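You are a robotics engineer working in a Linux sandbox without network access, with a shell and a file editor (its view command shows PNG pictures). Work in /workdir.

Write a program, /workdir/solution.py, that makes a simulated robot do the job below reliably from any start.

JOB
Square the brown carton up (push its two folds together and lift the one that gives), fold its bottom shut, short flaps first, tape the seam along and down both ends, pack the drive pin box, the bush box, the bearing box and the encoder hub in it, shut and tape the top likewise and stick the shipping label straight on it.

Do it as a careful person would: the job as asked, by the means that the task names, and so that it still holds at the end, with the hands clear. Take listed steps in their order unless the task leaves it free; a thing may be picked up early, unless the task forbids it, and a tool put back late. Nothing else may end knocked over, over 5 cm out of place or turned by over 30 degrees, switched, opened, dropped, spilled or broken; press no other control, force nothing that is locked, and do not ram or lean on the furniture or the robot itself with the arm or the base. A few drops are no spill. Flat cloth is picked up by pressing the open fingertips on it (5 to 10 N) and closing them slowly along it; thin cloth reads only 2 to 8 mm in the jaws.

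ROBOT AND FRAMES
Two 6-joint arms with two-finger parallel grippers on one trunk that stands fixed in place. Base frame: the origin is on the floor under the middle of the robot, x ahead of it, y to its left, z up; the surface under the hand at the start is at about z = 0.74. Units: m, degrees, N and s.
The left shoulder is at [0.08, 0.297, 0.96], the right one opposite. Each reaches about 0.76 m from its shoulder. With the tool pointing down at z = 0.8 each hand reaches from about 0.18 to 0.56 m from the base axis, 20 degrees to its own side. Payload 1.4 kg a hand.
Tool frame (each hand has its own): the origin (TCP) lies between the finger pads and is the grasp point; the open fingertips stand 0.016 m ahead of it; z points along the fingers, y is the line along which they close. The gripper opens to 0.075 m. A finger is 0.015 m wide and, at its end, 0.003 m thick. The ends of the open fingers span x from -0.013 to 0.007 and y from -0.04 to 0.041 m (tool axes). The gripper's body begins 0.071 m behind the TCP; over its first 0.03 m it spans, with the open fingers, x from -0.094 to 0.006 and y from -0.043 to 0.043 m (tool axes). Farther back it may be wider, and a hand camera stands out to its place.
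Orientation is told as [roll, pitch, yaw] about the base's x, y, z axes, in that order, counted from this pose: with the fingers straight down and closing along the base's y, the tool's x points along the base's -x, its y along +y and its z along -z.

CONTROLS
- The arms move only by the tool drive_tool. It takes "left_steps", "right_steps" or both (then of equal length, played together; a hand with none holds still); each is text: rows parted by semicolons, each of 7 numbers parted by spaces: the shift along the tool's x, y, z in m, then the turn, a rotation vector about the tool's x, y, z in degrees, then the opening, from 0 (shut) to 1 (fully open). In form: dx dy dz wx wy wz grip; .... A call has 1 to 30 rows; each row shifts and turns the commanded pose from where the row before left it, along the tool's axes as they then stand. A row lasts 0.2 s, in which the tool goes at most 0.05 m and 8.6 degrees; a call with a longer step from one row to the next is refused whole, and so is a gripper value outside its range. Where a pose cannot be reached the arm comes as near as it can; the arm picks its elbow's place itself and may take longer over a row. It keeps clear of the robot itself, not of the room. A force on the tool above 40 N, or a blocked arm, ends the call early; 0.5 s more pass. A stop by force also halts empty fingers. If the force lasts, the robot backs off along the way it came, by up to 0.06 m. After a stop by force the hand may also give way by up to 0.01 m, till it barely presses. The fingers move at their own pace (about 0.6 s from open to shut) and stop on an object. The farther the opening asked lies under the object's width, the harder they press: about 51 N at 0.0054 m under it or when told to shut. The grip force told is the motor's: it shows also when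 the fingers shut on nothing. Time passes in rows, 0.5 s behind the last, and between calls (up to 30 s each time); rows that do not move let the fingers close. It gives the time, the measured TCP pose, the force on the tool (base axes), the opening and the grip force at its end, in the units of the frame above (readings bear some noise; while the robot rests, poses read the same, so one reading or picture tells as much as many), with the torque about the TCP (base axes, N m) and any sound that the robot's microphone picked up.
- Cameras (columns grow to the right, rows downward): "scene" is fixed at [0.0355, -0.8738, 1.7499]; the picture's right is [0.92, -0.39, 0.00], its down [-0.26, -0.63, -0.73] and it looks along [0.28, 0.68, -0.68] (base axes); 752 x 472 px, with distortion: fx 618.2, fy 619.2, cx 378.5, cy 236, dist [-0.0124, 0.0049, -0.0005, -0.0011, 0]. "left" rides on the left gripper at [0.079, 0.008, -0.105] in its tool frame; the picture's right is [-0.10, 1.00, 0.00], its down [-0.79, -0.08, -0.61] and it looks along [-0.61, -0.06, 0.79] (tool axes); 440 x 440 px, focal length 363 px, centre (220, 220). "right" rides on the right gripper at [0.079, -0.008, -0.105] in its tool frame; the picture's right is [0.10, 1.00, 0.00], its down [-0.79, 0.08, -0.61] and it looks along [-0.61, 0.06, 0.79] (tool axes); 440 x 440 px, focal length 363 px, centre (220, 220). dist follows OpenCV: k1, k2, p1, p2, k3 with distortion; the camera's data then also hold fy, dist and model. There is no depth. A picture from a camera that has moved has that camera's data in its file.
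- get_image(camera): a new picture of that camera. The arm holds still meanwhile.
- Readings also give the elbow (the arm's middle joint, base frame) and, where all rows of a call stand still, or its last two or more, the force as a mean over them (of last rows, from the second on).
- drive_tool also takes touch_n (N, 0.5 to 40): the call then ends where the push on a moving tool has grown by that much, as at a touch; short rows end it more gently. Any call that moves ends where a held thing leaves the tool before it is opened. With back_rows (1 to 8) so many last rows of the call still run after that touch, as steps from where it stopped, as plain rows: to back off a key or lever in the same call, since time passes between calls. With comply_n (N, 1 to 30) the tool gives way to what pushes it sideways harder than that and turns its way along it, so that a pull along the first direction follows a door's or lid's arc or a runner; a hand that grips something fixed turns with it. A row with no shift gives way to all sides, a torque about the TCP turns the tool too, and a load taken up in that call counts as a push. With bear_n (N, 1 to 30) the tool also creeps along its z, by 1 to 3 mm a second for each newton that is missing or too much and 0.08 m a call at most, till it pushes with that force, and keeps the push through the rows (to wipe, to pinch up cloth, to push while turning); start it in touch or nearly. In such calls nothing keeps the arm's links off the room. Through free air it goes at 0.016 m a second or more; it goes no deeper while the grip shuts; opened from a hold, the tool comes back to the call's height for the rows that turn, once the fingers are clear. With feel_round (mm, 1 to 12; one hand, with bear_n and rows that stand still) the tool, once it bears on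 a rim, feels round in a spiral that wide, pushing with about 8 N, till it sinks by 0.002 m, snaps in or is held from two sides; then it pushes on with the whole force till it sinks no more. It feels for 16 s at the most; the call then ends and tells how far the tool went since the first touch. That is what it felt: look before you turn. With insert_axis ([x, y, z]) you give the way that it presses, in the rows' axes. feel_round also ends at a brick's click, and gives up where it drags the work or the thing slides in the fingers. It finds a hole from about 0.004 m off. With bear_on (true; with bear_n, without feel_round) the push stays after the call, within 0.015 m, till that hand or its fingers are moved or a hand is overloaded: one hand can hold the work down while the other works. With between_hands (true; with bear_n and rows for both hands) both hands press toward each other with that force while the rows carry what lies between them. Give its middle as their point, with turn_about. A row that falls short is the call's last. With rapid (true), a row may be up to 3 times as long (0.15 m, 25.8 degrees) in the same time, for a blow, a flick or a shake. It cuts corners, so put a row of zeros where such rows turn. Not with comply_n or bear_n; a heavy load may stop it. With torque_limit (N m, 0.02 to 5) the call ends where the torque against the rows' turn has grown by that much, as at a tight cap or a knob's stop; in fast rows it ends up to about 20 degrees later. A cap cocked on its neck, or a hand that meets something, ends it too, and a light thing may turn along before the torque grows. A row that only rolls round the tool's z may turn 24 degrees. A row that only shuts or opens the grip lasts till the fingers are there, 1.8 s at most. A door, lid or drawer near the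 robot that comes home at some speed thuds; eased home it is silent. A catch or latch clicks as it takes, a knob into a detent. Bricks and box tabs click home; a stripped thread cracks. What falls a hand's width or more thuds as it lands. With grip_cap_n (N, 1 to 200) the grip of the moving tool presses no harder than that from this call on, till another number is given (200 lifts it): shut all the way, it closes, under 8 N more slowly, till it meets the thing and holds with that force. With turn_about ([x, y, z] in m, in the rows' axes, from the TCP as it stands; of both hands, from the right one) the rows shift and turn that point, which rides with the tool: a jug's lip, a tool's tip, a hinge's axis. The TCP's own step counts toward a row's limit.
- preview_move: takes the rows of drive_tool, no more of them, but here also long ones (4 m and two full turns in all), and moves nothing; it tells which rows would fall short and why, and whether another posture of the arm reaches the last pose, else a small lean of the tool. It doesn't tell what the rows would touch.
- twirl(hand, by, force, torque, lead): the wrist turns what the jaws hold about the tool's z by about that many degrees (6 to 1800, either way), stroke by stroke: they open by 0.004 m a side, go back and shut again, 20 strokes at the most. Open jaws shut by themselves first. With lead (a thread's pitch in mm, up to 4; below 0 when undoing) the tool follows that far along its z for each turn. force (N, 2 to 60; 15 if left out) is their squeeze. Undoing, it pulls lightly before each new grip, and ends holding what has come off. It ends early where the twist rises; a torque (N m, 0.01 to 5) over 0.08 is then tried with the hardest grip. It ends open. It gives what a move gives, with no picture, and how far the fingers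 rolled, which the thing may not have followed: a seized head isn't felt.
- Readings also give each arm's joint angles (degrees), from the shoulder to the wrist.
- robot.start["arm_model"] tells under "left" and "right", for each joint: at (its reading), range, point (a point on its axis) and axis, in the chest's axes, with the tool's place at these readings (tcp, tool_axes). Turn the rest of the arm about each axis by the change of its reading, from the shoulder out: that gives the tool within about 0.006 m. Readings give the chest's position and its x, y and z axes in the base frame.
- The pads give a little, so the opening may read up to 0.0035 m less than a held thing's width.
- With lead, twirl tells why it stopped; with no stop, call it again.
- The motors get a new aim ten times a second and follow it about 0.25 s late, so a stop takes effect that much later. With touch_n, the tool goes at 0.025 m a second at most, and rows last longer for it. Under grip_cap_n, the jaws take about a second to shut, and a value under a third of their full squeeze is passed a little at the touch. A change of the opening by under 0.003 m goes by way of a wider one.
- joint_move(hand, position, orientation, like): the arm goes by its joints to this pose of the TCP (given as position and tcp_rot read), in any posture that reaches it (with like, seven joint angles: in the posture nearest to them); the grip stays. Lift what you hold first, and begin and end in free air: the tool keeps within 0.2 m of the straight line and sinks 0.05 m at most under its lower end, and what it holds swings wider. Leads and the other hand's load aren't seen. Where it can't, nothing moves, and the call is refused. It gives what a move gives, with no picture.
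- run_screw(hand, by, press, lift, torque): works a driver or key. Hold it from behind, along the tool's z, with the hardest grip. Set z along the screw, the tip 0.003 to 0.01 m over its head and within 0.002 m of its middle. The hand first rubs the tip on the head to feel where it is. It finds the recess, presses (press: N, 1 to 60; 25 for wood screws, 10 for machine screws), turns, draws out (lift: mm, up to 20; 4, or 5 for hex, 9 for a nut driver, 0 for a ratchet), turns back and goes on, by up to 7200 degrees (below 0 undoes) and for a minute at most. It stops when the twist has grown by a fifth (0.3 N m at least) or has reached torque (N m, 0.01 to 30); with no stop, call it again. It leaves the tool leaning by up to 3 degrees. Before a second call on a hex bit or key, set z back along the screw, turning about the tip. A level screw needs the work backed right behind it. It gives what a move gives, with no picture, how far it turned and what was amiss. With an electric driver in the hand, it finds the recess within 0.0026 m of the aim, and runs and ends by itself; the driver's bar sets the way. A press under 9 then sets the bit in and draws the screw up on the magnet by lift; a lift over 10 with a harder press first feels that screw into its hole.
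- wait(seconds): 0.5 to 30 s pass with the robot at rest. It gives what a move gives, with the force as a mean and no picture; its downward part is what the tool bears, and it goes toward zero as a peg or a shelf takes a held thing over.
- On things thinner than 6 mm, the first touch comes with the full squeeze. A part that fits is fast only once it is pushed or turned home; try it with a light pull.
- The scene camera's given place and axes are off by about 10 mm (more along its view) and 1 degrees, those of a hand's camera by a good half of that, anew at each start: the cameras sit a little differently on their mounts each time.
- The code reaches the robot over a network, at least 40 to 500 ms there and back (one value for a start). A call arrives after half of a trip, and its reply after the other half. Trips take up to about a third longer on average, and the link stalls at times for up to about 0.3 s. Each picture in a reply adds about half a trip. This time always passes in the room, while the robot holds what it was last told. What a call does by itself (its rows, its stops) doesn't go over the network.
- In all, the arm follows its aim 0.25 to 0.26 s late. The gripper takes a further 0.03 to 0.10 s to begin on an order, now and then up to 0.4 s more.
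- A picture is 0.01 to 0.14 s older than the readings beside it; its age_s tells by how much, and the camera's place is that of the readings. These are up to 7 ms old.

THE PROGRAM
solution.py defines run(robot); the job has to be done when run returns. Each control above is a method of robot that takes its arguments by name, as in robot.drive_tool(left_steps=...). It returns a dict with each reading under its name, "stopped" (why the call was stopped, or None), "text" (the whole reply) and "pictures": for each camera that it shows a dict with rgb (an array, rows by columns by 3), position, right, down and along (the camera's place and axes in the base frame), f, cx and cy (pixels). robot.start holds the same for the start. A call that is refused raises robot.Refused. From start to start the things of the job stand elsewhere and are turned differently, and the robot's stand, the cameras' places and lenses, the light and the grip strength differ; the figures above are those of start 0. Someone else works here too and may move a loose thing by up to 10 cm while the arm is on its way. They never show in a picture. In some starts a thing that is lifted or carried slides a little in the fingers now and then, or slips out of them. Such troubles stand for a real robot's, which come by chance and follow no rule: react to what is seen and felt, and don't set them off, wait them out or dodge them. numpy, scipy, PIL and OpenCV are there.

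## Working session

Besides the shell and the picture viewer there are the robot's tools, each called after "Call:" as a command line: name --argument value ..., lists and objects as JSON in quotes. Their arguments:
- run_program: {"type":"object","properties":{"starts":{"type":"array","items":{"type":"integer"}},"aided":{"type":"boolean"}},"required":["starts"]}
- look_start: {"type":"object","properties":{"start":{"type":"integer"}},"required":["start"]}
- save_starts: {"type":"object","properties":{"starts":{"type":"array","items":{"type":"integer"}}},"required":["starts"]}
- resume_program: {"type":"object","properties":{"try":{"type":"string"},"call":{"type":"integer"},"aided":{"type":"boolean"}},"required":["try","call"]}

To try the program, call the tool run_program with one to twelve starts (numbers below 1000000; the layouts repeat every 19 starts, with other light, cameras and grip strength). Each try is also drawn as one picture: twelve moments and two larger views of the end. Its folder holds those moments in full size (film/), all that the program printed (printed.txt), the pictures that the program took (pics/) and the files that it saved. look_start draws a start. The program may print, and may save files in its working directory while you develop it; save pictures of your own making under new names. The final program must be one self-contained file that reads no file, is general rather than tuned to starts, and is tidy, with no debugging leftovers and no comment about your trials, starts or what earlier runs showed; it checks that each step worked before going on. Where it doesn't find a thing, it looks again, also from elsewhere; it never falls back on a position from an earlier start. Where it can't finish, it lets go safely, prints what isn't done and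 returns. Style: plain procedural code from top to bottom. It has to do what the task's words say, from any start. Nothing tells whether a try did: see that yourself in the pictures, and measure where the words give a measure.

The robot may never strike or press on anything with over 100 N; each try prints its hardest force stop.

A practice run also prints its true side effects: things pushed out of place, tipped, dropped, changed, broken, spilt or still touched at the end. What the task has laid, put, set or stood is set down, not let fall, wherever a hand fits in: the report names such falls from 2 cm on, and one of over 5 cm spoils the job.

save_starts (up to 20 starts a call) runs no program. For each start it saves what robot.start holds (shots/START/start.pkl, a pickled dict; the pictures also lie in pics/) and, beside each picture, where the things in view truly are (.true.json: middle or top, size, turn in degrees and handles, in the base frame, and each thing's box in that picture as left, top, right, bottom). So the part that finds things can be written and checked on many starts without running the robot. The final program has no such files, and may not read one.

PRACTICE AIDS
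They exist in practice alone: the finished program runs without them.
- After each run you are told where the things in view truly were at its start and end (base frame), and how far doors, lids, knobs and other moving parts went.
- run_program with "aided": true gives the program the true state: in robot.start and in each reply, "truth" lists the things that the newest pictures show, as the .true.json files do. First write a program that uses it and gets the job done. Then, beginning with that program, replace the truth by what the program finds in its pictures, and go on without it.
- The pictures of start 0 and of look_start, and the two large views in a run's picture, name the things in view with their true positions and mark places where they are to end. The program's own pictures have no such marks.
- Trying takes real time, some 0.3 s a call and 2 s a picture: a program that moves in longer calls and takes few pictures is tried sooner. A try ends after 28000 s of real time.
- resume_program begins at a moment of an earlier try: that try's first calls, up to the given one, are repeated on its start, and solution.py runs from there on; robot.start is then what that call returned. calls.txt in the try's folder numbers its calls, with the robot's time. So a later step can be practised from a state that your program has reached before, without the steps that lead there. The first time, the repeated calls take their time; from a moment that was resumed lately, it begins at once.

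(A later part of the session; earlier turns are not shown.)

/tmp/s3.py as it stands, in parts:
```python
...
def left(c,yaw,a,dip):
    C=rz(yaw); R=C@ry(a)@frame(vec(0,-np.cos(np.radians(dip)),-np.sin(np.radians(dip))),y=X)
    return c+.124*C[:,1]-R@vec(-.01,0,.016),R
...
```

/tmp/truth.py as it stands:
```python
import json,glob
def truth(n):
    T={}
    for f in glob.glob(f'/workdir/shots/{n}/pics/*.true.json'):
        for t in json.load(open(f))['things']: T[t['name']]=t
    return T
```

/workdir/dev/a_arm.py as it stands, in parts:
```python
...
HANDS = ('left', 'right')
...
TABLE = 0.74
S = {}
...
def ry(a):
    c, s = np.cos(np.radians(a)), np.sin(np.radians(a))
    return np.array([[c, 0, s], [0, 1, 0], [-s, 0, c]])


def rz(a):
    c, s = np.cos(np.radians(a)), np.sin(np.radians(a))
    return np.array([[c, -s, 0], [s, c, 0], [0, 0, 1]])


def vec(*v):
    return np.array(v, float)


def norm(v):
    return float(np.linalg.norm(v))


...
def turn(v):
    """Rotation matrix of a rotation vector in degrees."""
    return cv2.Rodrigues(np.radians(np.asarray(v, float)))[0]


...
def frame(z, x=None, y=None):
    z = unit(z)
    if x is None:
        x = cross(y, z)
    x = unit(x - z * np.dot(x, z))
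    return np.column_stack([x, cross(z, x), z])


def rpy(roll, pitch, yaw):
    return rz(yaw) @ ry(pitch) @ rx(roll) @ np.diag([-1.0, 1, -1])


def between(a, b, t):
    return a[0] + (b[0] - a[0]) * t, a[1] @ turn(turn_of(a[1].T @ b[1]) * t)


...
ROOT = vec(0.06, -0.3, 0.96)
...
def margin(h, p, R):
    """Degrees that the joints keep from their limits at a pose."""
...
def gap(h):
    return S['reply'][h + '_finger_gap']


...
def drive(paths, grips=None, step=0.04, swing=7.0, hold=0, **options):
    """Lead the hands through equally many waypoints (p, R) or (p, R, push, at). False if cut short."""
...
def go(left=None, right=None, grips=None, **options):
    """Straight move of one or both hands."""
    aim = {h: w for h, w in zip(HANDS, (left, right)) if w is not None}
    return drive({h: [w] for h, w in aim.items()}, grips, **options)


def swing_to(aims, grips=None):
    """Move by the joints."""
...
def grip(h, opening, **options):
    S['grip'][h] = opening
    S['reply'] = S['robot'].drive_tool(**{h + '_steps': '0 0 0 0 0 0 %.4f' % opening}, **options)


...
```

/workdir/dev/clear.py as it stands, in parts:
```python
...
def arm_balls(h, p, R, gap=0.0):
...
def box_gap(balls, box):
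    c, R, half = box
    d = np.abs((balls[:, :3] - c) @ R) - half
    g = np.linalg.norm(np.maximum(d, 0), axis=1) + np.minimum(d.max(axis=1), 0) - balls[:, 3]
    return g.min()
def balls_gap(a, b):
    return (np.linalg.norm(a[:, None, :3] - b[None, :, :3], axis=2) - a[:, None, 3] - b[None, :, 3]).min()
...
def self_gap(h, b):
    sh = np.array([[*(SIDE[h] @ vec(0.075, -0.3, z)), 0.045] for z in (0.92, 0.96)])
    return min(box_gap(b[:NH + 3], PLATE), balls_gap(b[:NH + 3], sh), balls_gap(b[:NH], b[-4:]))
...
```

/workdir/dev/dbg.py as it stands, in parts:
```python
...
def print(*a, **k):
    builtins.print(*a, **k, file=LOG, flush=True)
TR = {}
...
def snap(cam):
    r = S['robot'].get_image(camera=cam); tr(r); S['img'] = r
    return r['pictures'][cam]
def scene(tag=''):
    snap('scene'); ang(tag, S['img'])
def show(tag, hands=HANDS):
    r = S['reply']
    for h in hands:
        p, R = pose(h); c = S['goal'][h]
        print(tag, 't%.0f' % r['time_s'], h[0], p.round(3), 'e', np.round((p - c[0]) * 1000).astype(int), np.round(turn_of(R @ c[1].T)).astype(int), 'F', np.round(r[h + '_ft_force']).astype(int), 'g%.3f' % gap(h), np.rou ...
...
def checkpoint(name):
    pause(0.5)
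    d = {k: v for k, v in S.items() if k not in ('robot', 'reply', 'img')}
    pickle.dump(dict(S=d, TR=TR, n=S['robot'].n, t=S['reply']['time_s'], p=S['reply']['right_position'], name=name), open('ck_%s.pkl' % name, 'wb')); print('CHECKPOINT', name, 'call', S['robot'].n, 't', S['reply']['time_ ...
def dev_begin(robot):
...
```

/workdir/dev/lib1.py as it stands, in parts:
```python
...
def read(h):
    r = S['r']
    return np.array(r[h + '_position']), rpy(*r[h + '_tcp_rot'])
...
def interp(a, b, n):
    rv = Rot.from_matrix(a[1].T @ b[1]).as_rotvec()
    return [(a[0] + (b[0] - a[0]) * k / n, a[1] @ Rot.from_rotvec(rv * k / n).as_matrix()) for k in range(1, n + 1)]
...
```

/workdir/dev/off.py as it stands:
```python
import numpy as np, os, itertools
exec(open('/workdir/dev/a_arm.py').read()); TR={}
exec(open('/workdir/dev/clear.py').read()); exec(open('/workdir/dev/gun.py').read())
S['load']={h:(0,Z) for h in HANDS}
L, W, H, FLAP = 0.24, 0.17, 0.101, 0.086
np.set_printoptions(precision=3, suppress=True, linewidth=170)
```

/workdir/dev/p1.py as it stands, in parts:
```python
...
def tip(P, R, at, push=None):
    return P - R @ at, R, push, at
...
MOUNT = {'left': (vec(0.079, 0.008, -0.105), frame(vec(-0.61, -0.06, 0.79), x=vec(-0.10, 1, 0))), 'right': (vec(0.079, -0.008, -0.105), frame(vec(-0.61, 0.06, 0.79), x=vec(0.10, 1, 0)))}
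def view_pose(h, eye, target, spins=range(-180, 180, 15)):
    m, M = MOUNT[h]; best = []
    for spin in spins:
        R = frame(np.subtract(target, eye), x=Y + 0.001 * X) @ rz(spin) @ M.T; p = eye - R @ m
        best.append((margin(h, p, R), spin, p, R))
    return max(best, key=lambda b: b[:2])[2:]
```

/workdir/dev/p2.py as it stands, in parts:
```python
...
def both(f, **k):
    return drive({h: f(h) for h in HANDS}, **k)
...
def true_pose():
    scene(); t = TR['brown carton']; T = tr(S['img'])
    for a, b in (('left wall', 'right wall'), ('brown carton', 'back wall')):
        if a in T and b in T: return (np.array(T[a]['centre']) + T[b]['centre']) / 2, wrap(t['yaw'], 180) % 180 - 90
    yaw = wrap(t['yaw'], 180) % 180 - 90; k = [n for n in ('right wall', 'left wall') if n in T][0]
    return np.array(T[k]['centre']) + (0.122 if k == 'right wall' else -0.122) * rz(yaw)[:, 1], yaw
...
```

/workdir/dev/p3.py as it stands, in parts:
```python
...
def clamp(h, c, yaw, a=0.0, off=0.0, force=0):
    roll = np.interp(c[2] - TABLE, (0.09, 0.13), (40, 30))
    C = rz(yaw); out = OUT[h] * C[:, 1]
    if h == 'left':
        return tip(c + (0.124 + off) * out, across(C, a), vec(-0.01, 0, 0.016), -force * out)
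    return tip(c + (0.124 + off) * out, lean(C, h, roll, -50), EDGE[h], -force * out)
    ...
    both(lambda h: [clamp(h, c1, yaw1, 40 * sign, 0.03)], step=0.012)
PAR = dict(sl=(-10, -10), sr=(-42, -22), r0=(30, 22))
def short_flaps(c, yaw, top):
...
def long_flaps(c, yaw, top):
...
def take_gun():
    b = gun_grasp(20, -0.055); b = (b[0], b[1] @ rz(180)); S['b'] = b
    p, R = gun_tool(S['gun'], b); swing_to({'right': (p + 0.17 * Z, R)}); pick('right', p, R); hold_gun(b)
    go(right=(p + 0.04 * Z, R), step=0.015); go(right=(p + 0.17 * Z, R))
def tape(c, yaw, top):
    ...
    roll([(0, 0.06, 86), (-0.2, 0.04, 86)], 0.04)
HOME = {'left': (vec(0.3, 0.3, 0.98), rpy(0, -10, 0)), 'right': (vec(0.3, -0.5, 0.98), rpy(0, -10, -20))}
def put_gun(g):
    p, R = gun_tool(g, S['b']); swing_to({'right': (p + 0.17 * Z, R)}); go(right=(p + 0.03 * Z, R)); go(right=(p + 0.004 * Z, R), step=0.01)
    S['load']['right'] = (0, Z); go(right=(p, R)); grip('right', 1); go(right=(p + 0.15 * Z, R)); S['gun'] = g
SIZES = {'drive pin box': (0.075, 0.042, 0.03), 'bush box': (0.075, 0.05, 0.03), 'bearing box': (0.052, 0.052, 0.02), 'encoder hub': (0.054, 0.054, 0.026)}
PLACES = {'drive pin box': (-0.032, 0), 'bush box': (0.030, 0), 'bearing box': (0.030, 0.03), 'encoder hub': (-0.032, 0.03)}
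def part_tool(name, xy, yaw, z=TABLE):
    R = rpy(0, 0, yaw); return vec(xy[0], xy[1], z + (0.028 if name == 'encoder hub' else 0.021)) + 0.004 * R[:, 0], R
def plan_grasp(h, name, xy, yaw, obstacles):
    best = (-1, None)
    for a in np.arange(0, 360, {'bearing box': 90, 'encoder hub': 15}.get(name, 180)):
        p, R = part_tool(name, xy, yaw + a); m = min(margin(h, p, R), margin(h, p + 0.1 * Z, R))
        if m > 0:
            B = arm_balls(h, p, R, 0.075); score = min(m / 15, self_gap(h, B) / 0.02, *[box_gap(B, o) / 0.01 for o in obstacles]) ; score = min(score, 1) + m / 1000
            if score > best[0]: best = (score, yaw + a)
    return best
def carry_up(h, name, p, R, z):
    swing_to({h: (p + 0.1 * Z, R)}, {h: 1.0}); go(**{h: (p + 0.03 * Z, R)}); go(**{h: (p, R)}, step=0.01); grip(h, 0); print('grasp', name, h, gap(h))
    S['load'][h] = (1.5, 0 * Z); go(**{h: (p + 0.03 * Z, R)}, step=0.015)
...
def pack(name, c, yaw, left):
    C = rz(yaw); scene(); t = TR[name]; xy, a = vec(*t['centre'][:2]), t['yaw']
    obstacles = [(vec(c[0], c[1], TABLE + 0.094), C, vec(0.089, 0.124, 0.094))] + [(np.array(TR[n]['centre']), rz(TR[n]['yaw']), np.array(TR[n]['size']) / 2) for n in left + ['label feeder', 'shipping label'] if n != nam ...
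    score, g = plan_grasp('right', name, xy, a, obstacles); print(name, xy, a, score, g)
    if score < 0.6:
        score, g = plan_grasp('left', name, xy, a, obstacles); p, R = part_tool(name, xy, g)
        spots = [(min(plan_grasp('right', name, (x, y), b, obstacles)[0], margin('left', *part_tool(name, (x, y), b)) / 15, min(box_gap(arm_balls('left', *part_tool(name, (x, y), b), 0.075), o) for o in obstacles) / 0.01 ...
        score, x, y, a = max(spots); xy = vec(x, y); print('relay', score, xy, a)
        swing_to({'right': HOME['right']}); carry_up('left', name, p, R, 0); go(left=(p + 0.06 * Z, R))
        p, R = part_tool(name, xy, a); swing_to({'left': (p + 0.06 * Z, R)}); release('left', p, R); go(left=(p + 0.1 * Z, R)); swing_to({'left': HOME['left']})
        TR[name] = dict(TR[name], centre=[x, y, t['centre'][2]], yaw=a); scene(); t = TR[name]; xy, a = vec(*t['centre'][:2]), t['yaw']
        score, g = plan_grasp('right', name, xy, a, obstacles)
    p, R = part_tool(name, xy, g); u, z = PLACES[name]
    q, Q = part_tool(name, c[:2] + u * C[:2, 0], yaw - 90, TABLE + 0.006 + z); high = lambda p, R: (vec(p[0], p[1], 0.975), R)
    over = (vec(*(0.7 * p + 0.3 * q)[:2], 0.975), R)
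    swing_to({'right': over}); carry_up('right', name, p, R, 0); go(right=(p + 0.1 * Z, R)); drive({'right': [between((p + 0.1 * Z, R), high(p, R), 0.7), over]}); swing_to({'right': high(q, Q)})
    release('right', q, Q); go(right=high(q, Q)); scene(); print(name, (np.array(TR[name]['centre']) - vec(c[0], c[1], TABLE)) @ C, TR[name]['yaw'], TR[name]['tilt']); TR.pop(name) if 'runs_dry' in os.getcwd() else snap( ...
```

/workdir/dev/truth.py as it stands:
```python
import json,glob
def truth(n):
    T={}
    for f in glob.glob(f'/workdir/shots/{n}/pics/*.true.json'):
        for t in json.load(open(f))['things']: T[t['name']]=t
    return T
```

```bash
cd /workdir && python3 - <<'E'
s=open('dev/p3.py').read()
s=s.replace("PAR = dict(","""def slide(c0, yaw0, c1, yaw1):
    swing_to({h: clamp(h, c0 + 0.06 * Z, yaw0, 0, 0.06)[:2] for h in HANDS}, {'left': 1, 'right': 0})
    both(lambda h: [clamp(h, c0, yaw0, 0, 0.025)])
    both(lambda h: [clamp(h, c0, yaw0, 0, 0, 8)], step=0.01)
    both(lambda h: [clamp(h, c1 + 0.005 * Z, yaw1, 0, 0, 8), clamp(h, c1, yaw1, 0, 0, 8)], step=0.012, swing=3)
    both(lambda h: [clamp(h, c1, yaw1, 0, 0.03)], step=0.012)
    both(lambda h: [clamp(h, c1 + 0.1 * Z, yaw1, 0, 0.05)])
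PAR = dict(""")
s=s.replace("for x in (0.22, 0.25, 0.28, 0.31, 0.34, 0.37) for y in (0.0, 0.03, 0.06, 0.09)","for x in (0.25, 0.28, 0.31, 0.34, 0.37) for y in (-0.1, -0.07, -0.04, 0.0, 0.03, 0.06, 0.09)")
s=s.replace("high = lambda p, R: (vec(p[0], p[1], 0.975), R)\n    over = (vec(*(0.7 * p + 0.3 * q)[:2], 0.975), R)","high = lambda p, R: (vec(p[0], p[1], 0.97), R)\n    over = (vec(*(ROOT + (p - ROOT) * min(1, 0.34 / norm((p - ROOT)[:2])))[:2], 0.97), R)")
s=s.replace("go(right=(p + 0.1 * Z, R)); drive({'right': [between((p + 0.1 * Z, R), high(p, R), 0.7), over]});","go(right=(p + 0.1 * Z, R)); swing_to({'right': over});")
open('dev/p3.py','w').write(s)
E
cat > dev/f10.py <<'E'
def run(robot):
    ck = first = dev_begin(robot); top = TABLE + 0.101; S['obst'] = {}; dry = 'runs_dry' in os.getcwd()
    spot, Y1, aside = vec(0.40, -0.19, 0), 31, vec(0.39, -0.30, 0)
    get = lambda s=spot: (s, Y1) if dry else true_pose()
    flat = lambda c, z: vec(c[0], c[1], TABLE + z)
    if ck == 'upright':
        c, yaw = get(); print(c, yaw); slide(flat(c, 0.07), yaw, flat(aside, 0.07), Y1); swing_to(HOME)
        c, yaw = get(aside); print(c, yaw); left = list(SIZES)
        if dry: S['obst'] = {'carton%d' % i: (flat(c, 0.094) + rz(yaw) @ v, rz(yaw), hf) for i, (v, hf) in enumerate([(k * vec(0.087, 0, 0), vec(0.002, 0.124, 0.094)) for k in (-1, 1)] + [(k * vec(0, 0.122, 0), vec(0.089, 0.002, 0.094)) for k in (-1, 1)])}
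        for name in list(left):
            pack(name, c, yaw, left); left.remove(name)
        swing_to(HOME); ck = 'packed'; checkpoint(ck); S['obst'] = {}
    if ck == 'packed':
        c, yaw = get(aside); print(c, yaw); slide(flat(c, 0.07), yaw, flat(spot, 0.07), Y1)
        c, yaw = get(); print(c, yaw); short_flaps(c, yaw, top); ck = 'short2'; checkpoint(ck)
    if ck == 'short2':
        c, yaw = get(); print(c, yaw); long_flaps(c, yaw, top); take_gun(); ck = 'gun2'; checkpoint(ck)
    if ck == 'gun2':
        c, yaw = get(); print(c, yaw); tape(c, yaw, top); put_gun(S['gun']); swing_to({'right': HOME['right']}); ck = 'taped2'; checkpoint(ck); scene()
E
./mk.sh dev/a_arm.py dev/dbg.py dev/clear.py dev/gun.py dev/p1.py dev/p2.py dev/p3.py dev/f10.py; ./D 16 runs/036_start16/ck_upright.pkl;  grep -E "relay|box|hub|CHECK" runs_dry/x/log.txt | grep -v HIT | head -30
```

```text
MARGIN right [ 0.452 -0.422  0.82 ] [ -33.503   65.063   59.044   90.645   37.028 -100.298]
HIT call 4 {'right roll': -10}
MARGIN right [ 0.468 -0.448  0.815] [ -35.053   76.387   37.747  102.262   37.93  -102.369]
HIT call 5 {'right roll': -10}
MARGIN right [ 0.476 -0.464  0.916] [-36.119  59.761  42.73   98.818  37.28  -90.958]
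MARGIN right [ 0.465 -0.468  0.922] [-36.342  56.412  46.219  96.743  40.647 -86.184]

drive pin box [0.316 0.285] 128.0 -1 NoneTraceback (most recent call last):
  File "/workdir/solution.py", line 698, in run
    pack(name, c, yaw, left); left.remove(name)
    ~~~~^^^^^^^^^^^^^^^^^^^^
  File "/workdir/solution.py", line 677, in pack
    spots = [(min(plan_grasp('right', name, (x, y), b, obstacles)[0], margin('left', *part_tool(name, (x, y), b)) / 15, min(box_gap(arm_balls('left', *part_tool(name, (x, y), b), 0.075), o) for o in obstacles) / 0.012, min(box_gap(np.array([[x, y, TABLE + 0.015, 0.047]]), o) for o in obstacles) / 0.012), x, y, b) for x in (0.25, 0.28, 0.31, 0.34, 0.37) for y in (-0.1, -0.07, -0.04, 0.0, 0.03, 0.06, 0.09) for b in (-60, -30, 0, 30)]
                                                                                                                        ~~~^^^^^^^^^^^^^^^^^^^^^^^^^^^^^^^^^^^^^^^^^^^^^^^^^^^^^^^^^^^^^^^^^^^^^^^^^^^^^^^^^^^^^^
  File "/workdir/solution.py", line 677, in <genexpr>
    spots = [(min(plan_grasp('right', name, (x, y), b, obstacles)[0], margin('left', *part_tool(name, (x, y), b)) / 15, min(box_gap(arm_balls('left', *part_tool(name, (x, y), b), 0.075), o) for o in obstacles) / 0.012, min(box_gap(np.array([[x, y, TABLE + 0.015, 0.047]]), o) for o in obstacles) / 0.012), x, y, b) for x in (0.25, 0.28, 0.31, 0.34, 0.37) for y in (-0.1, -0.07, -0.04, 0.0, 0.03, 0.06, 0.09) for b in (-60, -30, 0, 30)]
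                                                                                                                            ~~~~~~~^^^^^^^^^^^^^^^^^^^^^^^^^^^^^^^^^^^^^^^^^^^^^^^^^^^^^^^^^^
  File "/workdir/solution.py", line 389, in box_gap
    d = np.abs((balls[:, :3] - c) @ R) - half
                ~~~~~^^^^^^^
TypeError: 'NoneType' object is not subscriptable
```

```bash
cd /workdir && python3 - <<'E'
s=open('dev/p3.py').read()
s=s.replace("    roll = np.interp(c[2] - TABLE, (0.09, 0.13), (40, 30))\n","    roll = S.get('roll', 30)\n")
i=s.index("        spots = [(min("); j=s.index("        score, x, y, a = max(spots)")
s=s[:i]+"""        spots = [(min(plan_grasp('right', name, (x, y), b, obstacles)[0], rate('left', *part_tool(name, (x, y), b), obstacles), min(box_gap(np.array([[x, y, TABLE + 0.015, 0.047]]), o) for o in obstacles) / 0.012), x, y, b) for x in (0.25, 0.28, 0.31, 0.34, 0.37) for y in (-0.08, -0.06, -0.04, -0.02, 0.0, 0.03, 0.06, 0.09) for b in (-90, -60, -30, 0, 20)]
"""+s[j:]
i=s.index("def plan_grasp"); j=s.index("def carry_up")
s=s[:i]+"""def rate(h, p, R, obstacles):
    m = min(margin(h, p, R), margin(h, p + 0.07 * Z, R))
    if m < 0: return -9
    B = arm_balls(h, p, R, 0.075)
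    return min(1, m / 15, self_gap(h, B) / 0.02, *[box_gap(B, o) / 0.012 for o in obstacles]) + m / 1000
def plan_grasp(h, name, xy, yaw, obstacles):
    return max((rate(h, *part_tool(name, xy, yaw + a), obstacles), yaw + a) for a in np.arange(0, 360, {'bearing box': 90, 'encoder hub': 15}.get(name, 180)))
"""+s[j:]
open('dev/p3.py','w').write(s)
s=open('dev/f10.py').read()
s=s.replace("vec(0.39, -0.30, 0)","vec(0.37, -0.28, 0)").replace("flat(aside, 0.07), Y1)","flat(aside, 0.07), 12)").replace("(s, Y1) if dry","(s, Y1 if s is spot else 12) if dry")
open('dev/f10.py','w').write(s)
E
./mk.sh dev/a_arm.py dev/dbg.py dev/clear.py dev/gun.py dev/p1.py dev/p2.py dev/p3.py dev/f10.py; ./D 16 runs/036_start16/ck_upright.pkl;  grep -E "relay|box|hub|CHECK" runs_dry/x/log.txt | grep -v HIT | head -30
```

```text
dry ok t=338
MARGIN right [0.237 0.153 0.861] [65.565 67.376 28.247 85.011 88.048 44.558]
HIT call 41 {'arms': -12}
MARGIN right [0.237 0.153 0.861] [65.565 67.376 28.247 85.011 88.048 44.558]
HIT call 46 {'arms': -10}
HIT call 47 {'arms': -12}
HIT call 49 {'right carton1': -25}
HIT call 50 {'right carton1': -34}
HIT call 66 {'right carton1': -5}
HIT call 76 {'right encoder hub': -3}

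drive pin box [0.316 0.285] 128.0 -9 308.0
relay 1.036432842977921 [ 0.25 -0.06] 20
grasp drive pin box left 0.0
grasp drive pin box right 0.0
drive pin box [-0.072  0.24   0.015] 20 0
bush box [0.241 0.154] -159.0 0.6117259615104246 21.0
grasp bush box right 0.0
bush box [-0.036  0.451  0.015] -159.0 0
bearing box [0.274 0.041] -92.0 1.035241743135693 -2.0
grasp bearing box right 0.0
bearing box [-0.027  0.334  0.01 ] -92.0 0
encoder hub [0.36 0.08] -90.0 1.023657536682221 150.0
grasp encoder hub right 0.0
encoder hub [0.065 0.354 0.013] -90.0 0
CHECKPOINT packed call 90 t 164.90000000000006
CHECKPOINT short2 call 114 t 209.60000000000002
CHECKPOINT gun2 call 138 t 254.90000000000006
CHECKPOINT taped2 call 175 t 337.79999999999995
```

```bash
cd /workdir && python3 - <<'E'
s=open('dev/p3.py').read()
s=s.replace("PLACES = {'drive pin box': (-0.032, 0), 'bush box': (0.030, 0), 'bearing box': (0.030, 0.03), 'encoder hub': (-0.032, 0.03)}","PLACES = {'drive pin box': (0.036, 0, 16), 'bush box': (-0.027, 0, 0), 'bearing box': (-0.027, 0.03, 0), 'encoder hub': (0.036, 0.03, 5)}")
s=s.replace("(0.028 if name == 'encoder hub' else 0.021)","(0.021 if name == 'bearing box' else 0.028)")
s=s.replace("u, z = PLACES[name]","u, z, roll = PLACES[name]")
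s=s.replace("TABLE + 0.006 + z); high","TABLE + 0.006 + z); k = vec(*(c[:2] + (u - 0.021) * C[:2, 0]), TABLE + 0.006 + z); T = turn(-roll * C[:, 1]); q, Q = k + T @ (q - k), T @ Q; high")
s=s.replace("if score < 0.6:","if score < 0.9:")
s=s.replace("'left': (vec(0.3, 0.3, 0.98), rpy(0, -10, 0))","'left': (vec(0.3, 0.38, 0.98), rpy(0, -10, 20))")
open('dev/p3.py','w').write(s)
E
./mk.sh dev/a_arm.py dev/dbg.py dev/clear.py dev/gun.py dev/p1.py dev/p2.py dev/p3.py dev/f10.py; ./D 16 runs/036_start16/ck_upright.pkl;  grep -E "relay|box|hub|CHECK" runs_dry/x/log.txt | grep -v HIT | head -30
```

```text
dry ok t=365
HIT call 91 {'right encoder hub': -3}

drive pin box [0.316 0.285] 128.0 -9 308.0
relay 1.0351144304229958 [ 0.25 -0.06] 20
grasp drive pin box left 0.0
grasp drive pin box right 0.0
drive pin box [-0.072  0.24   0.015] 20 0
bush box [0.241 0.154] -159.0 0.6099874401764058 21.0
relay 1.0351144304229958 [ 0.25 -0.06] 20
grasp bush box left 0.0
grasp bush box right 0.0
bush box [-0.072  0.24   0.015] 20 0
bearing box [0.274 0.041] -92.0 1.035241743135693 -2.0
grasp bearing box right 0.0
bearing box [-0.027  0.334  0.01 ] -92.0 0
encoder hub [0.36 0.08] -90.0 1.023657536682221 150.0
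grasp encoder hub right 0.0
encoder hub [0.065 0.354 0.013] -90.0 0
CHECKPOINT packed call 105 t 191.30000000000007
CHECKPOINT short2 call 129 t 236.00000000000003
CHECKPOINT gun2 call 153 t 281.3000000000001
CHECKPOINT taped2 call 190 t 364.40000000000003
```

Call:
resume_program --try "036_start16" --call 134 --aided true

```text
start 16: the program ran to its end; ended at 236 s after 0 calls; force stops 1, the hardest at 40 N; side effects: none; picture: runs/037_start16/film.png
truly, at the start (base frame, m): brown carton middle [0.375, -0.115, 0.742], turned -90.0 degrees; drive pin box middle [0.316, 0.285, 0.755], turned 128.0 degrees; brown carton inside top [0.33, -0.115, 0.828], turned -90.0 degrees; bush box middle [0.241, 0.154, 0.755], turned -159.0 degrees; bearing box middle [0.274, 0.041, 0.75], turned -92.0 degrees; encoder hub middle [0.36, 0.08, 0.753], turned -90.0 degrees; shipping label middle [0.49, 0.13, 0.815], turned -90.0 degrees; brown carton front bottom flap middle [0.281, -0.115, 0.742], turned to 0.0 degrees (shut 90.0, open 0.0); brown carton left bottom flap middle [0.285, -0.08, 0.749], turned to 0.0 degrees (shut 90.0, open 0.0); brown carton left wall middle [0.375, -0.08, 0.749], turned to 2.0 degrees (shut 90.0, open 0.0); brown carton back bottom flap middle [0.281, -0.285, 0.752], turned to 0.0 degrees (shut 90.0, open 0.0); brown carton back wall middle [0.375, -0.285, 0.752], turned to 178.0 degrees (shut 90.0, open 0.0); brown carton left top flap middle [0.465, -0.08, 0.749], turned to 0.0 degrees (shut 90.0, open 0.0); brown carton front top flap middle [0.469, -0.115, 0.742], turned to 0.0 degrees (shut 90.0, open 0.0); label feeder middle [0.516, 0.13, 0.777], turned -90.0 degrees; brown carton right bottom flap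 middle [0.285, -0.32, 0.745], turned to -0.0 degrees (shut 90.0, open 0.0)
truly, at the end (base frame, m): brown carton middle [0.353, -0.303, 0.876], turned -57.0 degrees; drive pin box middle [0.316, 0.285, 0.755], turned 128.0 degrees; bush box middle [0.241, 0.154, 0.755], turned -159.0 degrees; bearing box middle [0.274, 0.041, 0.75], turned -92.0 degrees; encoder hub middle [0.36, 0.08, 0.753], turned -90.0 degrees; shipping label middle [0.49, 0.13, 0.815], turned -90.0 degrees; brown carton right bottom flap middle [0.472, -0.324, 0.921], turned to 93.4 degrees (shut 90.0, open 0.0); brown carton front bottom flap middle [0.382, -0.284, 0.953], turned to 53.4 degrees (shut 90.0, open 0.0); brown carton right wall middle [0.494, -0.361, 0.876], turned to 87.7 degrees (shut 90.0, open 0.0); brown carton back bottom flap middle [0.473, -0.233, 0.953], turned to 53.0 degrees (shut 90.0, open 0.0); brown carton right top flap middle [0.494, -0.361, 0.787], turned to -0.0 degrees (shut 90.0, open 0.0); label feeder middle [0.516, 0.13, 0.777], turned -90.0 degrees; brown carton front top flap middle [0.354, -0.302, 0.783], turned to 1.3 degrees (shut 90.0, open 0.0); brown carton left bottom flap middle [0.383, -0.193, 0.917], turned to 98.1 degrees (shut 90.0, open 0.0); brown carton back wall middle [0.502, -0.214, 0.876], turned to 92.3 degrees (shut 90.0, open 0.0); red tape gun middle [0.381, -0.795, 0.769], turned 44.0 degrees
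truly, parts that move: brown carton front bottom flap turns from 90 (shut) to 0 (open) degrees: 0 at the start, -0.7 to 90.8 on the way, 53.4 at the end; brown carton left bottom flap turns from 90 (shut) to 0 (open) degrees: 0 at the start, 0 to 105.8 on the way, 98.1 at the end; brown carton left wall turns from 90 (shut) to 0 (open) degrees: 2 at the start, 2 to 88.9 on the way, 87.7 at the end; brown carton back bottom flap turns from 90 (shut) to 0 (open) degrees: 0 at the start, -1.3 to 90.6 on the way, 53 at the end; brown carton back wall turns from 90 (shut) to 0 (open) degrees: 178 at the start, 91.1 to 178 on the way, 92.3 at the end; brown carton left top flap turns from 90 (shut) to 0 (open) degrees: 0 at the start, 0 to 0 on the way, 0 at the end; brown carton front top flap turns from 90 (shut) to 0 (open) degrees: 0 at the start, 0 to 2.3 on the way, 1.3 at the end; brown carton right bottom flap turns from 90 (shut) to 0 (open) degrees: -0 at the start, -0 to 106 on the way, 93.4 at the end
```

```bash
cd /workdir && ls runs/037_start16 runs/037_start16/film; cat runs/037_start16/log.txt runs/037_start16/printed.txt | cut -c1-200 | head; sed -n '66,82p' runs/037_start16/calls.txt | cut -c1-150; sed -n '66,82p' runs/036_start16/calls.txt | cut -c1-150
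```

```text
runs/037_start16:
calls.txt
film
film.png
log.txt
printed.txt
solution.py

runs/037_start16/film:
00_93s.png
01_100s.png
02_113s.png
03_122s.png
04_136s.png
05_145s.png
06_162s.png
07_172s.png
08_191s.png
09_202s.png
10_227s.png
11_236s.png
RESUME ../036_start16/ck_taped.pkl 28.71 236.0
66 121.5 s drive_tool
67 123.2 s drive_tool
68 123.4 s get_image
69 129.4 s drive_tool
70 130.8 s drive_tool
71 131.9 s drive_tool
72 133.3 s drive_tool
73 134.6 s drive_tool
74 136.2 s drive_tool
75 137.7 s drive_tool
76 138.8 s wait
77 139.0 s get_image
78 139.9 s drive_tool
79 141.0 s drive_tool
80 142.5 s drive_tool
81 145.0 s drive_tool
82 146.5 s drive_tool
66 121.5 s drive_tool
67 123.2 s drive_tool
68 123.4 s get_image
69 129.4 s drive_tool
70 130.8 s drive_tool
71 131.9 s drive_tool
72 133.3 s drive_tool
73 134.6 s drive_tool
74 136.2 s drive_tool
75 137.7 s drive_tool
76 138.8 s wait
77 139.0 s get_image
78 145.8 s drive_tool
79 146.9 s drive_tool
80 148.2 s drive_tool
81 151.0 s drive_tool
82 153.7 s drive_tool
```

View /workdir/runs/037_start16/film.png

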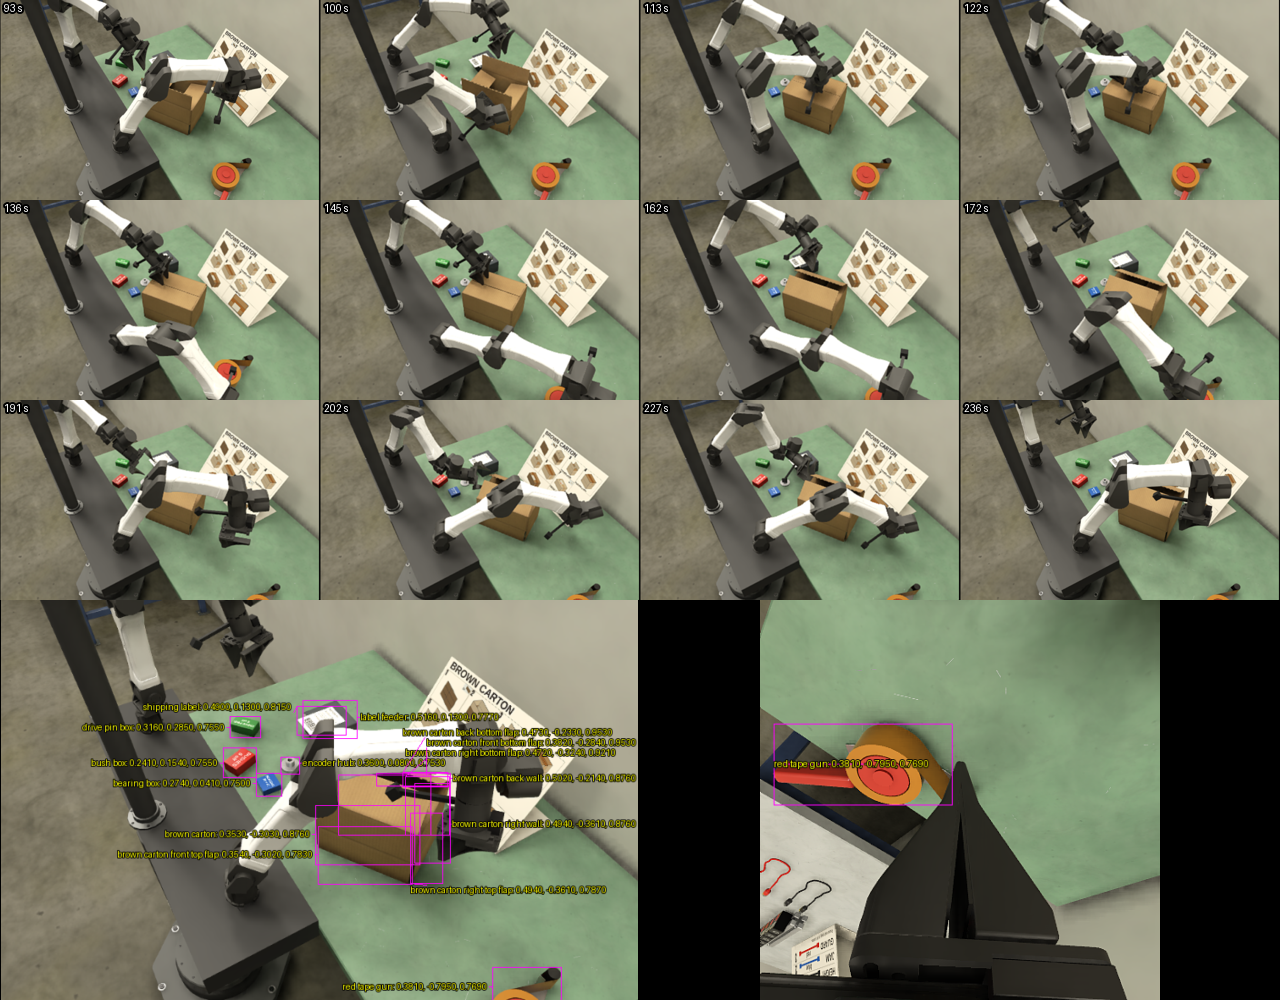

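Call:
resume_program --try "036_start16" --call 134 --aided true

```text
start 16: the program ran to its end; ended at 236 s after 0 calls; force stops 0; side effects: none; picture: runs/038_start16/film.png
truly, at the start (base frame, m): brown carton middle [0.375, -0.115, 0.742], turned -90.0 degrees; drive pin box middle [0.316, 0.285, 0.755], turned 128.0 degrees; brown carton inside top [0.33, -0.115, 0.828], turned -90.0 degrees; bush box middle [0.241, 0.154, 0.755], turned -159.0 degrees; bearing box middle [0.274, 0.041, 0.75], turned -92.0 degrees; encoder hub middle [0.36, 0.08, 0.753], turned -90.0 degrees; shipping label middle [0.49, 0.13, 0.815], turned -90.0 degrees; brown carton front bottom flap middle [0.281, -0.115, 0.742], turned to 0.0 degrees (shut 90.0, open 0.0); brown carton left bottom flap middle [0.285, -0.08, 0.749], turned to 0.0 degrees (shut 90.0, open 0.0); brown carton left wall middle [0.375, -0.08, 0.749], turned to 2.0 degrees (shut 90.0, open 0.0); brown carton back bottom flap middle [0.281, -0.285, 0.752], turned to 0.0 degrees (shut 90.0, open 0.0); brown carton back wall middle [0.375, -0.285, 0.752], turned to 178.0 degrees (shut 90.0, open 0.0); brown carton left top flap middle [0.465, -0.08, 0.749], turned to 0.0 degrees (shut 90.0, open 0.0); brown carton front top flap middle [0.469, -0.115, 0.742], turned to 0.0 degrees (shut 90.0, open 0.0); label feeder middle [0.516, 0.13, 0.777], turned -90.0 degrees; brown carton right bottom flap middle [0.285, -0.32, 0.745], turned to -0.0 degrees (shut 90.0, open 0.0)
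truly, at the end (base frame, m): brown carton middle [0.353, -0.303, 0.876], turned -57.0 degrees; drive pin box middle [0.316, 0.285, 0.755], turned 128.0 degrees; bush box middle [0.241, 0.154, 0.755], turned -159.0 degrees; bearing box middle [0.274, 0.041, 0.75], turned -92.0 degrees; encoder hub middle [0.36, 0.08, 0.753], turned -90.0 degrees; shipping label middle [0.49, 0.13, 0.815], turned -90.0 degrees; brown carton right bottom flap middle [0.472, -0.324, 0.921], turned to 93.4 degrees (shut 90.0, open 0.0); brown carton front bottom flap middle [0.382, -0.284, 0.953], turned to 53.4 degrees (shut 90.0, open 0.0); brown carton right wall middle [0.494, -0.361, 0.876], turned to 87.7 degrees (shut 90.0, open 0.0); brown carton back bottom flap middle [0.473, -0.233, 0.953], turned to 53.0 degrees (shut 90.0, open 0.0); brown carton right top flap middle [0.494, -0.361, 0.787], turned to -0.0 degrees (shut 90.0, open 0.0); label feeder middle [0.516, 0.13, 0.777], turned -90.0 degrees; brown carton front top flap middle [0.354, -0.302, 0.783], turned to 1.3 degrees (shut 90.0, open 0.0); brown carton back wall middle [0.502, -0.214, 0.876], turned to 92.3 degrees (shut 90.0, open 0.0); red tape gun middle [0.381, -0.795, 0.769], turned 44.0 degrees; brown carton left top flap middle [0.361, -0.156, 0.787], turned to 0.0 degrees (shut 90.0, open 0.0)
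truly, parts that move: brown carton front bottom flap turns from 90 (shut) to 0 (open) degrees: 0 at the start, 0 to 53.4 on the way, 53.4 at the end; brown carton left bottom flap turns from 90 (shut) to 0 (open) degrees: 0 at the start, 0 to 0 on the way, 0 at the end; brown carton left wall turns from 90 (shut) to 0 (open) degrees: 2 at the start, 2 to 2 on the way, 2 at the end; brown carton back bottom flap turns from 90 (shut) to 0 (open) degrees: 0 at the start, 0 to 53 on the way, 53 at the end; brown carton back wall turns from 90 (shut) to 0 (open) degrees: 178 at the start, 92.3 to 178 on the way, 92.3 at the end; brown carton left top flap turns from 90 (shut) to 0 (open) degrees: 0 at the start, 0 to 0 on the way, 0 at the end; brown carton front top flap turns from 90 (shut) to 0 (open) degrees: 0 at the start, 0 to 1.3 on the way, 1.3 at the end; brown carton right bottom flap turns from 90 (shut) to 0 (open) degrees: -0 at the start, -0 to 93.4 on the way, 93.4 at the end
```

```bash
cd /workdir; cat > /tmp/s.py <<'E'
exec(open('/workdir/dev/scan.py').read()); exec(open('/workdir/dev/truth.py').read())
for n in range(19):
    T=truth(n); t=T['shipping label']; yaw=t['yaw']+90; C=rz(yaw); e=np.array(t['centre'])-0.045*C[:,0]
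    out=[]
    for rho in (-30,0,30):
      for sg in (1,-1):
        ok=[]
        for dip in range(0,70,5):
            z=rz(yaw+rho)@vec(np.cos(np.radians(dip)),0,-np.sin(np.radians(dip))); R=frame(z,x=sg*rz(yaw+rho)[:,1]); w=tip(e,R,vec(0,0,.012))
            if min(margin('left',*w[:2]),margin('left',w[0]-.03*z,R))>4 and self_gap('left',arm_balls('left',w[0]-.03*z,R,.02))>.005: ok.append(dip)
        out.append('%d-%d'%(ok[0],ok[-1]) if ok else '--')
    print(n,e,yaw,out, 'feeder', (np.array(T['label feeder']['centre'])-t['centre'])@C if 'label feeder' in T else '')
c=vec(.40,-.19,0); C=rz(31)
for u in (-.042,.042):
  for sg in (1,-1):
    e=c+u*C[:,0]+.06*C[:,1]+.85*Z; ok=[]
    for dip in range(0,70,5):
        z=rz(-59)@vec(np.cos(np.radians(dip)),0,-np.sin(np.radians(dip))); R=frame(z,x=sg*rz(-59)[:,1]); w=tip(e,R,vec(0,0,.012))
        if min(margin('left',*w[:2]),margin('left',w[0]-.03*z,R))>4: ok.append(dip)
    print(u,sg,ok)
E
OMP_NUM_THREADS=1 timeout 200 python3 /tmp/s.py
```

```text
0 [0.463 0.142 0.815] 5.0 ['25-65', '25-65', '15-65', '20-45', '5-65', '--'] feeder [ 0.025 -0.    -0.038]
1 [0.438 0.084 0.815] -13.0 ['25-65', '20-65', '20-65', '25-65', '5-65', '--'] feeder [ 0.027  0.    -0.038]
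2 [0.445 0.13  0.815] 0.0 ['25-65', '25-65', '15-65', '25-65', '5-65', '--'] feeder 
3 [0.545 0.18  0.815] 0.0 ['20-65', '15-65', '15-65', '20-65', '5-65', '10-10'] feeder 
4 [0.473 0.12  0.815] -27.0 ['20-20', '10-65', '25-65', '25-65', '15-65', '20-45'] feeder [ 0.025  0.001 -0.038]
5 [0.483 0.011 0.815] 30.0 ['5-65', '10-20', '10-65', '--', '--', '--'] feeder [ 0.026 -0.    -0.038]
6 [0.478 0.015 0.815] -16.0 ['20-65', '15-65', '15-65', '20-65', '0-65', '5-5'] feeder 
7 [0.439 0.085 0.815] -7.0 ['25-65', '25-65', '15-65', '25-65', '5-65', '--'] feeder [ 0.026 -0.001 -0.038]
8 [0.427 0.171 0.815] -8.0 ['30-65', '20-65', '25-65', '30-65', '10-65', '--'] feeder 
9 [0.579 0.091 0.815] -23.0 ['10-30', '5-65', '15-65', '15-65', '5-65', '10-35'] feeder 
10 [0.445 0.08  0.815] 0.0 ['25-65', '25-65', '10-65', '20-25', '10-65', '--'] feeder [ 0.026  0.    -0.038]
11 [0.495 0.08  0.815] 0.0 ['20-65', '20-65', '10-65', '15-45', '0-65', '--'] feeder [ 0.026  0.    -0.038]
12 [0.416 0.069 0.815] -1.0 ['25-65', '25-65', '10-65', '20-20', '10-65', '--'] feeder [ 0.026 -0.001 -0.038]
13 [0.578 0.094 0.815] -1.0 ['15-65', '10-65', '5-65', '15-65', '0-60', '5-5'] feeder 
14 [0.501 0.113 0.815] 18.0 ['20-65', '20-65', '5-65', '10-10', '15-65', '--'] feeder 
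15 [ 0.51  -0.057  0.815] -18.0 ['10-65', '10-65', '5-65', '10-65', '0-55', '0-5'] feeder [ 0.026  0.001 -0.038]
16 [0.445 0.13  0.815] 0.0 ['25-65', '25-65', '15-65', '25-65', '5-65', '--'] feeder [ 0.026  0.    -0.038]
17 [0.447 0.167 0.815] -9.0 ['25-65', '20-65', '25-65', '25-65', '10-65', '--'] feeder [ 0.026  0.    -0.038]
18 [0.412 0.078 0.815] -9.0 ['25-65', '25-65', '15-65', '25-65', '5-65', '--'] feeder 
-0.042 1 [10, 15, 20, 25, 30, 35, 40, 45, 50, 55, 60, 65]
-0.042 -1 [15, 20, 25, 30, 35, 40, 45, 50, 55, 60, 65]
0.042 1 [15, 20, 25, 30, 35, 40, 45, 50, 55, 60, 65]
0.042 -1 [10, 15, 20, 25, 30, 35, 40, 45, 50, 55, 60, 65]
```

```bash
cd /workdir && cat > dev/f11.py <<'E'
def label_tool(P, yaw, dip):
    C = rz(yaw); return tip(P, frame(C @ ry(dip) @ X, x=C[:, 1]), vec(-0.002, 0, 0.016))[:2]
def lab(tag):
    snap('right'); scene(); t = TR['shipping label']; print(tag, t['centre'], t['yaw'], t['tilt'], t.get('size'), t.get('foot_top_z'), 'gap', gap('left'))
def run(robot):
    ck = dev_begin(robot); S['obst'] = {}
    t = TR['shipping label']; yaw = t['yaw'] + 90; C = rz(yaw); n = C[:, 0]; e = np.array(t['centre']) - 0.057 * n
    swing_to({'right': view_pose('right', vec(0.42, -0.25, 0.98), vec(0.68, -0.27, 0.87))}); snap('right')
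    swing_to({'right': view_pose('right', vec(0.42, -0.09, 0.87), vec(0.46, 0.13, 0.83))})
    swing_to({'left': label_tool(e - 0.04 * n + 0.05 * Z, yaw, 35)}, {'left': 0.3}); go(left=label_tool(e - 0.02 * n + 0.004 * Z, yaw, 28), step=0.02); lab('pre')
    go(left=label_tool(e + 0.015 * n, yaw, 28), step=0.008); lab('at'); show('', ['left'])
    grip('left', 0); lab('shut')
    go(left=label_tool(e + 0.015 * n + 0.02 * Z, yaw, 28), step=0.005); lab('up2')
    go(left=label_tool(e + 0.015 * n + 0.05 * Z, yaw, 28), step=0.008); lab('up5')
    go(left=label_tool(e - 0.01 * n + 0.11 * Z, yaw, 28), step=0.01); lab('up11')
    checkpoint('label')
E
./mk.sh dev/a_arm.py dev/dbg.py dev/clear.py dev/gun.py dev/p1.py dev/p2.py dev/p3.py dev/f11.py; ./D 16
```

```text
dry ok t=27
HIT call 4 {'arms': -23}
HIT call 8 {'arms': -14}
HIT call 14 {'arms': -11}
HIT call 17 {'arms': -24}
HIT call 20 {'arms': -5}
```

```bash
cd /workdir && cat > /tmp/s.py <<'E'
exec(open('/workdir/dev/scan.py').read()); exec(open('/workdir/dev/f11.py').read())
Bl=np.vstack([arm_balls('left',*label_tool(vec(x,.13,z),0,28),.02) for x,z in((.39,.865),(.45,.815),(.42,.93))])
for eye in [(.42,-.09,.87),(.45,-.12,.87),(.48,-.12,.87),(.5,-.1,.87),(.5,-.08,.88),(.45,-.14,.9)]:
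    m,M=MOUNT['right']; o=[]
    for spin in range(-180,180,15):
        R = frame(vec(.46,.13,.83)-eye, x=X) @ rz(spin) @ M.T; p = eye - R @ m
        if margin('right',p,R)>3:
            B=arm_balls('right',p,R,.075); o.append((spin,int(1000*balls_gap(B,Bl)),int(1000*((B[:,2]-B[:,3]).min()-TABLE)),round((B[:,0]+B[:,3]).max(),2)))
    print(eye,[(a,b,c,float(d)) for a,b,c,d in o])
E
OMP_NUM_THREADS=1 timeout 200 python3 /tmp/s.py
```

```text
(0.42, -0.09, 0.87) [(-180, 5, 88, 0.51), (-165, 3, 78, 0.55), (-150, 7, 70, 0.59), (-135, 8, 65, 0.62), (-120, 11, 62, 0.64), (105, -7, 57, 0.47), (120, -19, 62, 0.48), (135, -21, 66, 0.49), (150, -5, 72, 0.49), (165, -5, 81, 0.49)]
(0.45, -0.12, 0.87) [(-180, 16, 89, 0.54), (-165, 24, 80, 0.58), (-150, 25, 72, 0.62), (105, 10, 59, 0.48), (120, 5, 65, 0.49), (135, 4, 69, 0.5), (150, 5, 76, 0.5), (165, 5, 84, 0.51)]
(0.48, -0.12, 0.87) [(-180, 29, 89, 0.58), (-165, 36, 79, 0.61), (105, 18, 60, 0.5), (120, 18, 65, 0.51), (135, 11, 70, 0.51), (150, 12, 76, 0.52), (165, 19, 85, 0.53)]
(0.5, -0.1, 0.87) [(-180, 33, 86, 0.59), (90, 7, 48, 0.52), (105, 10, 60, 0.52), (120, 10, 64, 0.52), (135, 4, 68, 0.52), (150, 7, 75, 0.53), (165, 24, 84, 0.55)]
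(0.5, -0.08, 0.88) [(-180, 22, 88, 0.59), (90, -2, 55, 0.52), (105, -3, 64, 0.52), (120, -4, 66, 0.52), (135, -7, 71, 0.52), (150, 7, 78, 0.53), (165, 17, 86, 0.55)]
(0.45, -0.14, 0.9) [(-180, 26, 107, 0.55), (-165, 28, 98, 0.59), (-150, 29, 90, 0.62), (90, 15, 69, 0.47), (105, 20, 81, 0.48), (120, 24, 83, 0.49), (135, 14, 86, 0.5), (150, 11, 93, 0.5), (165, 22, 101, 0.51)]
```

```bash
cd /workdir && sed -i "s/view_pose('right', vec(0.42, -0.09, 0.87), vec(0.46, 0.13, 0.83))/view_pose('right', vec(0.46, -0.14, 0.88), vec(0.46, 0.13, 0.84), [75])/" dev/f11.py && python3 - <<'E'
s=open('/workdir/dev/f11.py').read()
s=s.replace("swing_to({'right': view_pose('right', vec(0.46, -0.14, 0.88), vec(0.46, 0.13, 0.84), [75])})","eye = vec(0.46, -0.14, 0.88); R = frame(vec(0.46, 0.13, 0.84) - eye, x=X) @ rz(165) @ MOUNT['right'][1].T; swing_to({'right': (eye - R @ MOUNT['right'][0], R)})")
open('/workdir/dev/f11.py','w').write(s)
E
./mk.sh dev/a_arm.py dev/dbg.py dev/clear.py dev/gun.py dev/p1.py dev/p2.py dev/p3.py dev/f11.py; ./D 16
```

```text
dry ok t=27
```

Call:
run_program --starts '[16]' --aided true

```text
start 16: the program ran to its end; ended at 25 s after 23 calls; force stops 0; side effects: spares label is still touched; picture: runs/039_start16/film.png
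truly, at the start (base frame, m): brown carton middle [0.375, -0.115, 0.742], turned -90.0 degrees; drive pin box middle [0.316, 0.285, 0.755], turned 128.0 degrees; brown carton inside top [0.33, -0.115, 0.828], turned -90.0 degrees; bush box middle [0.241, 0.154, 0.755], turned -159.0 degrees; bearing box middle [0.274, 0.041, 0.75], turned -92.0 degrees; encoder hub middle [0.36, 0.08, 0.753], turned -90.0 degrees; shipping label middle [0.49, 0.13, 0.815], turned -90.0 degrees; brown carton front bottom flap middle [0.281, -0.115, 0.742], turned to 0.0 degrees (shut 90.0, open 0.0); brown carton left bottom flap middle [0.285, -0.08, 0.749], turned to 0.0 degrees (shut 90.0, open 0.0); brown carton left wall middle [0.375, -0.08, 0.749], turned to 2.0 degrees (shut 90.0, open 0.0); brown carton back bottom flap middle [0.281, -0.285, 0.752], turned to 0.0 degrees (shut 90.0, open 0.0); brown carton back wall middle [0.375, -0.285, 0.752], turned to 178.0 degrees (shut 90.0, open 0.0); brown carton left top flap middle [0.465, -0.08, 0.749], turned to 0.0 degrees (shut 90.0, open 0.0); brown carton front top flap middle [0.469, -0.115, 0.742], turned to 0.0 degrees (shut 90.0, open 0.0); label feeder middle [0.516, 0.13, 0.777], turned -90.0 degrees; brown carton right bottom flap middle [0.285, -0.32, 0.745], turned to -0.0 degrees (shut 90.0, open 0.0)
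truly, at the end (base frame, m): brown carton middle [0.375, -0.115, 0.742], turned -90.0 degrees; drive pin box middle [0.316, 0.285, 0.755], turned 128.0 degrees; brown carton inside top [0.33, -0.115, 0.828], turned -90.0 degrees; bush box middle [0.241, 0.154, 0.755], turned -159.0 degrees; bearing box middle [0.274, 0.041, 0.75], turned -92.0 degrees; encoder hub middle [0.36, 0.08, 0.753], turned -90.0 degrees; shipping label middle [0.457, 0.127, 0.894], turned -91.0 degrees; brown carton left top flap middle [0.465, -0.08, 0.749], turned to 0.0 degrees (shut 90.0, open 0.0); brown carton left wall middle [0.375, -0.08, 0.749], turned to 2.0 degrees (shut 90.0, open 0.0); brown carton front top flap middle [0.469, -0.115, 0.742], turned to 0.0 degrees (shut 90.0, open 0.0); label feeder middle [0.516, 0.13, 0.777], turned -90.0 degrees; brown carton left bottom flap middle [0.285, -0.08, 0.749], turned to 0.0 degrees (shut 90.0, open 0.0); brown carton front bottom flap middle [0.281, -0.115, 0.742], turned to 0.0 degrees (shut 90.0, open 0.0); brown carton back top flap middle [0.469, -0.285, 0.752], turned to 0.0 degrees (shut 90.0, open 0.0); brown carton back wall middle [0.375, -0.285, 0.752], turned to 178.0 degrees (shut 90.0, open 0.0); brown carton right top flap middle [0.465, -0.32, 0.745], turned to -0.0 degrees (shut 90.0, open 0.0)
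truly, parts that move: brown carton front bottom flap turns from 90 (shut) to 0 (open) degrees: 0 at the start, 0 to 0 on the way, 0 at the end; brown carton left bottom flap turns from 90 (shut) to 0 (open) degrees: 0 at the start, 0 to 0 on the way, 0 at the end; brown carton left wall turns from 90 (shut) to 0 (open) degrees: 2 at the start, 2 to 2 on the way, 2 at the end; brown carton back bottom flap turns from 90 (shut) to 0 (open) degrees: 0 at the start, 0 to 0 on the way, 0 at the end; brown carton back wall turns from 90 (shut) to 0 (open) degrees: 178 at the start, 178 to 178 on the way, 178 at the end; brown carton left top flap turns from 90 (shut) to 0 (open) degrees: 0 at the start, 0 to 0 on the way, 0 at the end; brown carton front top flap turns from 90 (shut) to 0 (open) degrees: 0 at the start, 0 to 0 on the way, 0 at the end; brown carton right bottom flap turns from 90 (shut) to 0 (open) degrees: -0 at the start, -0 to -0 on the way, -0 at the end
```

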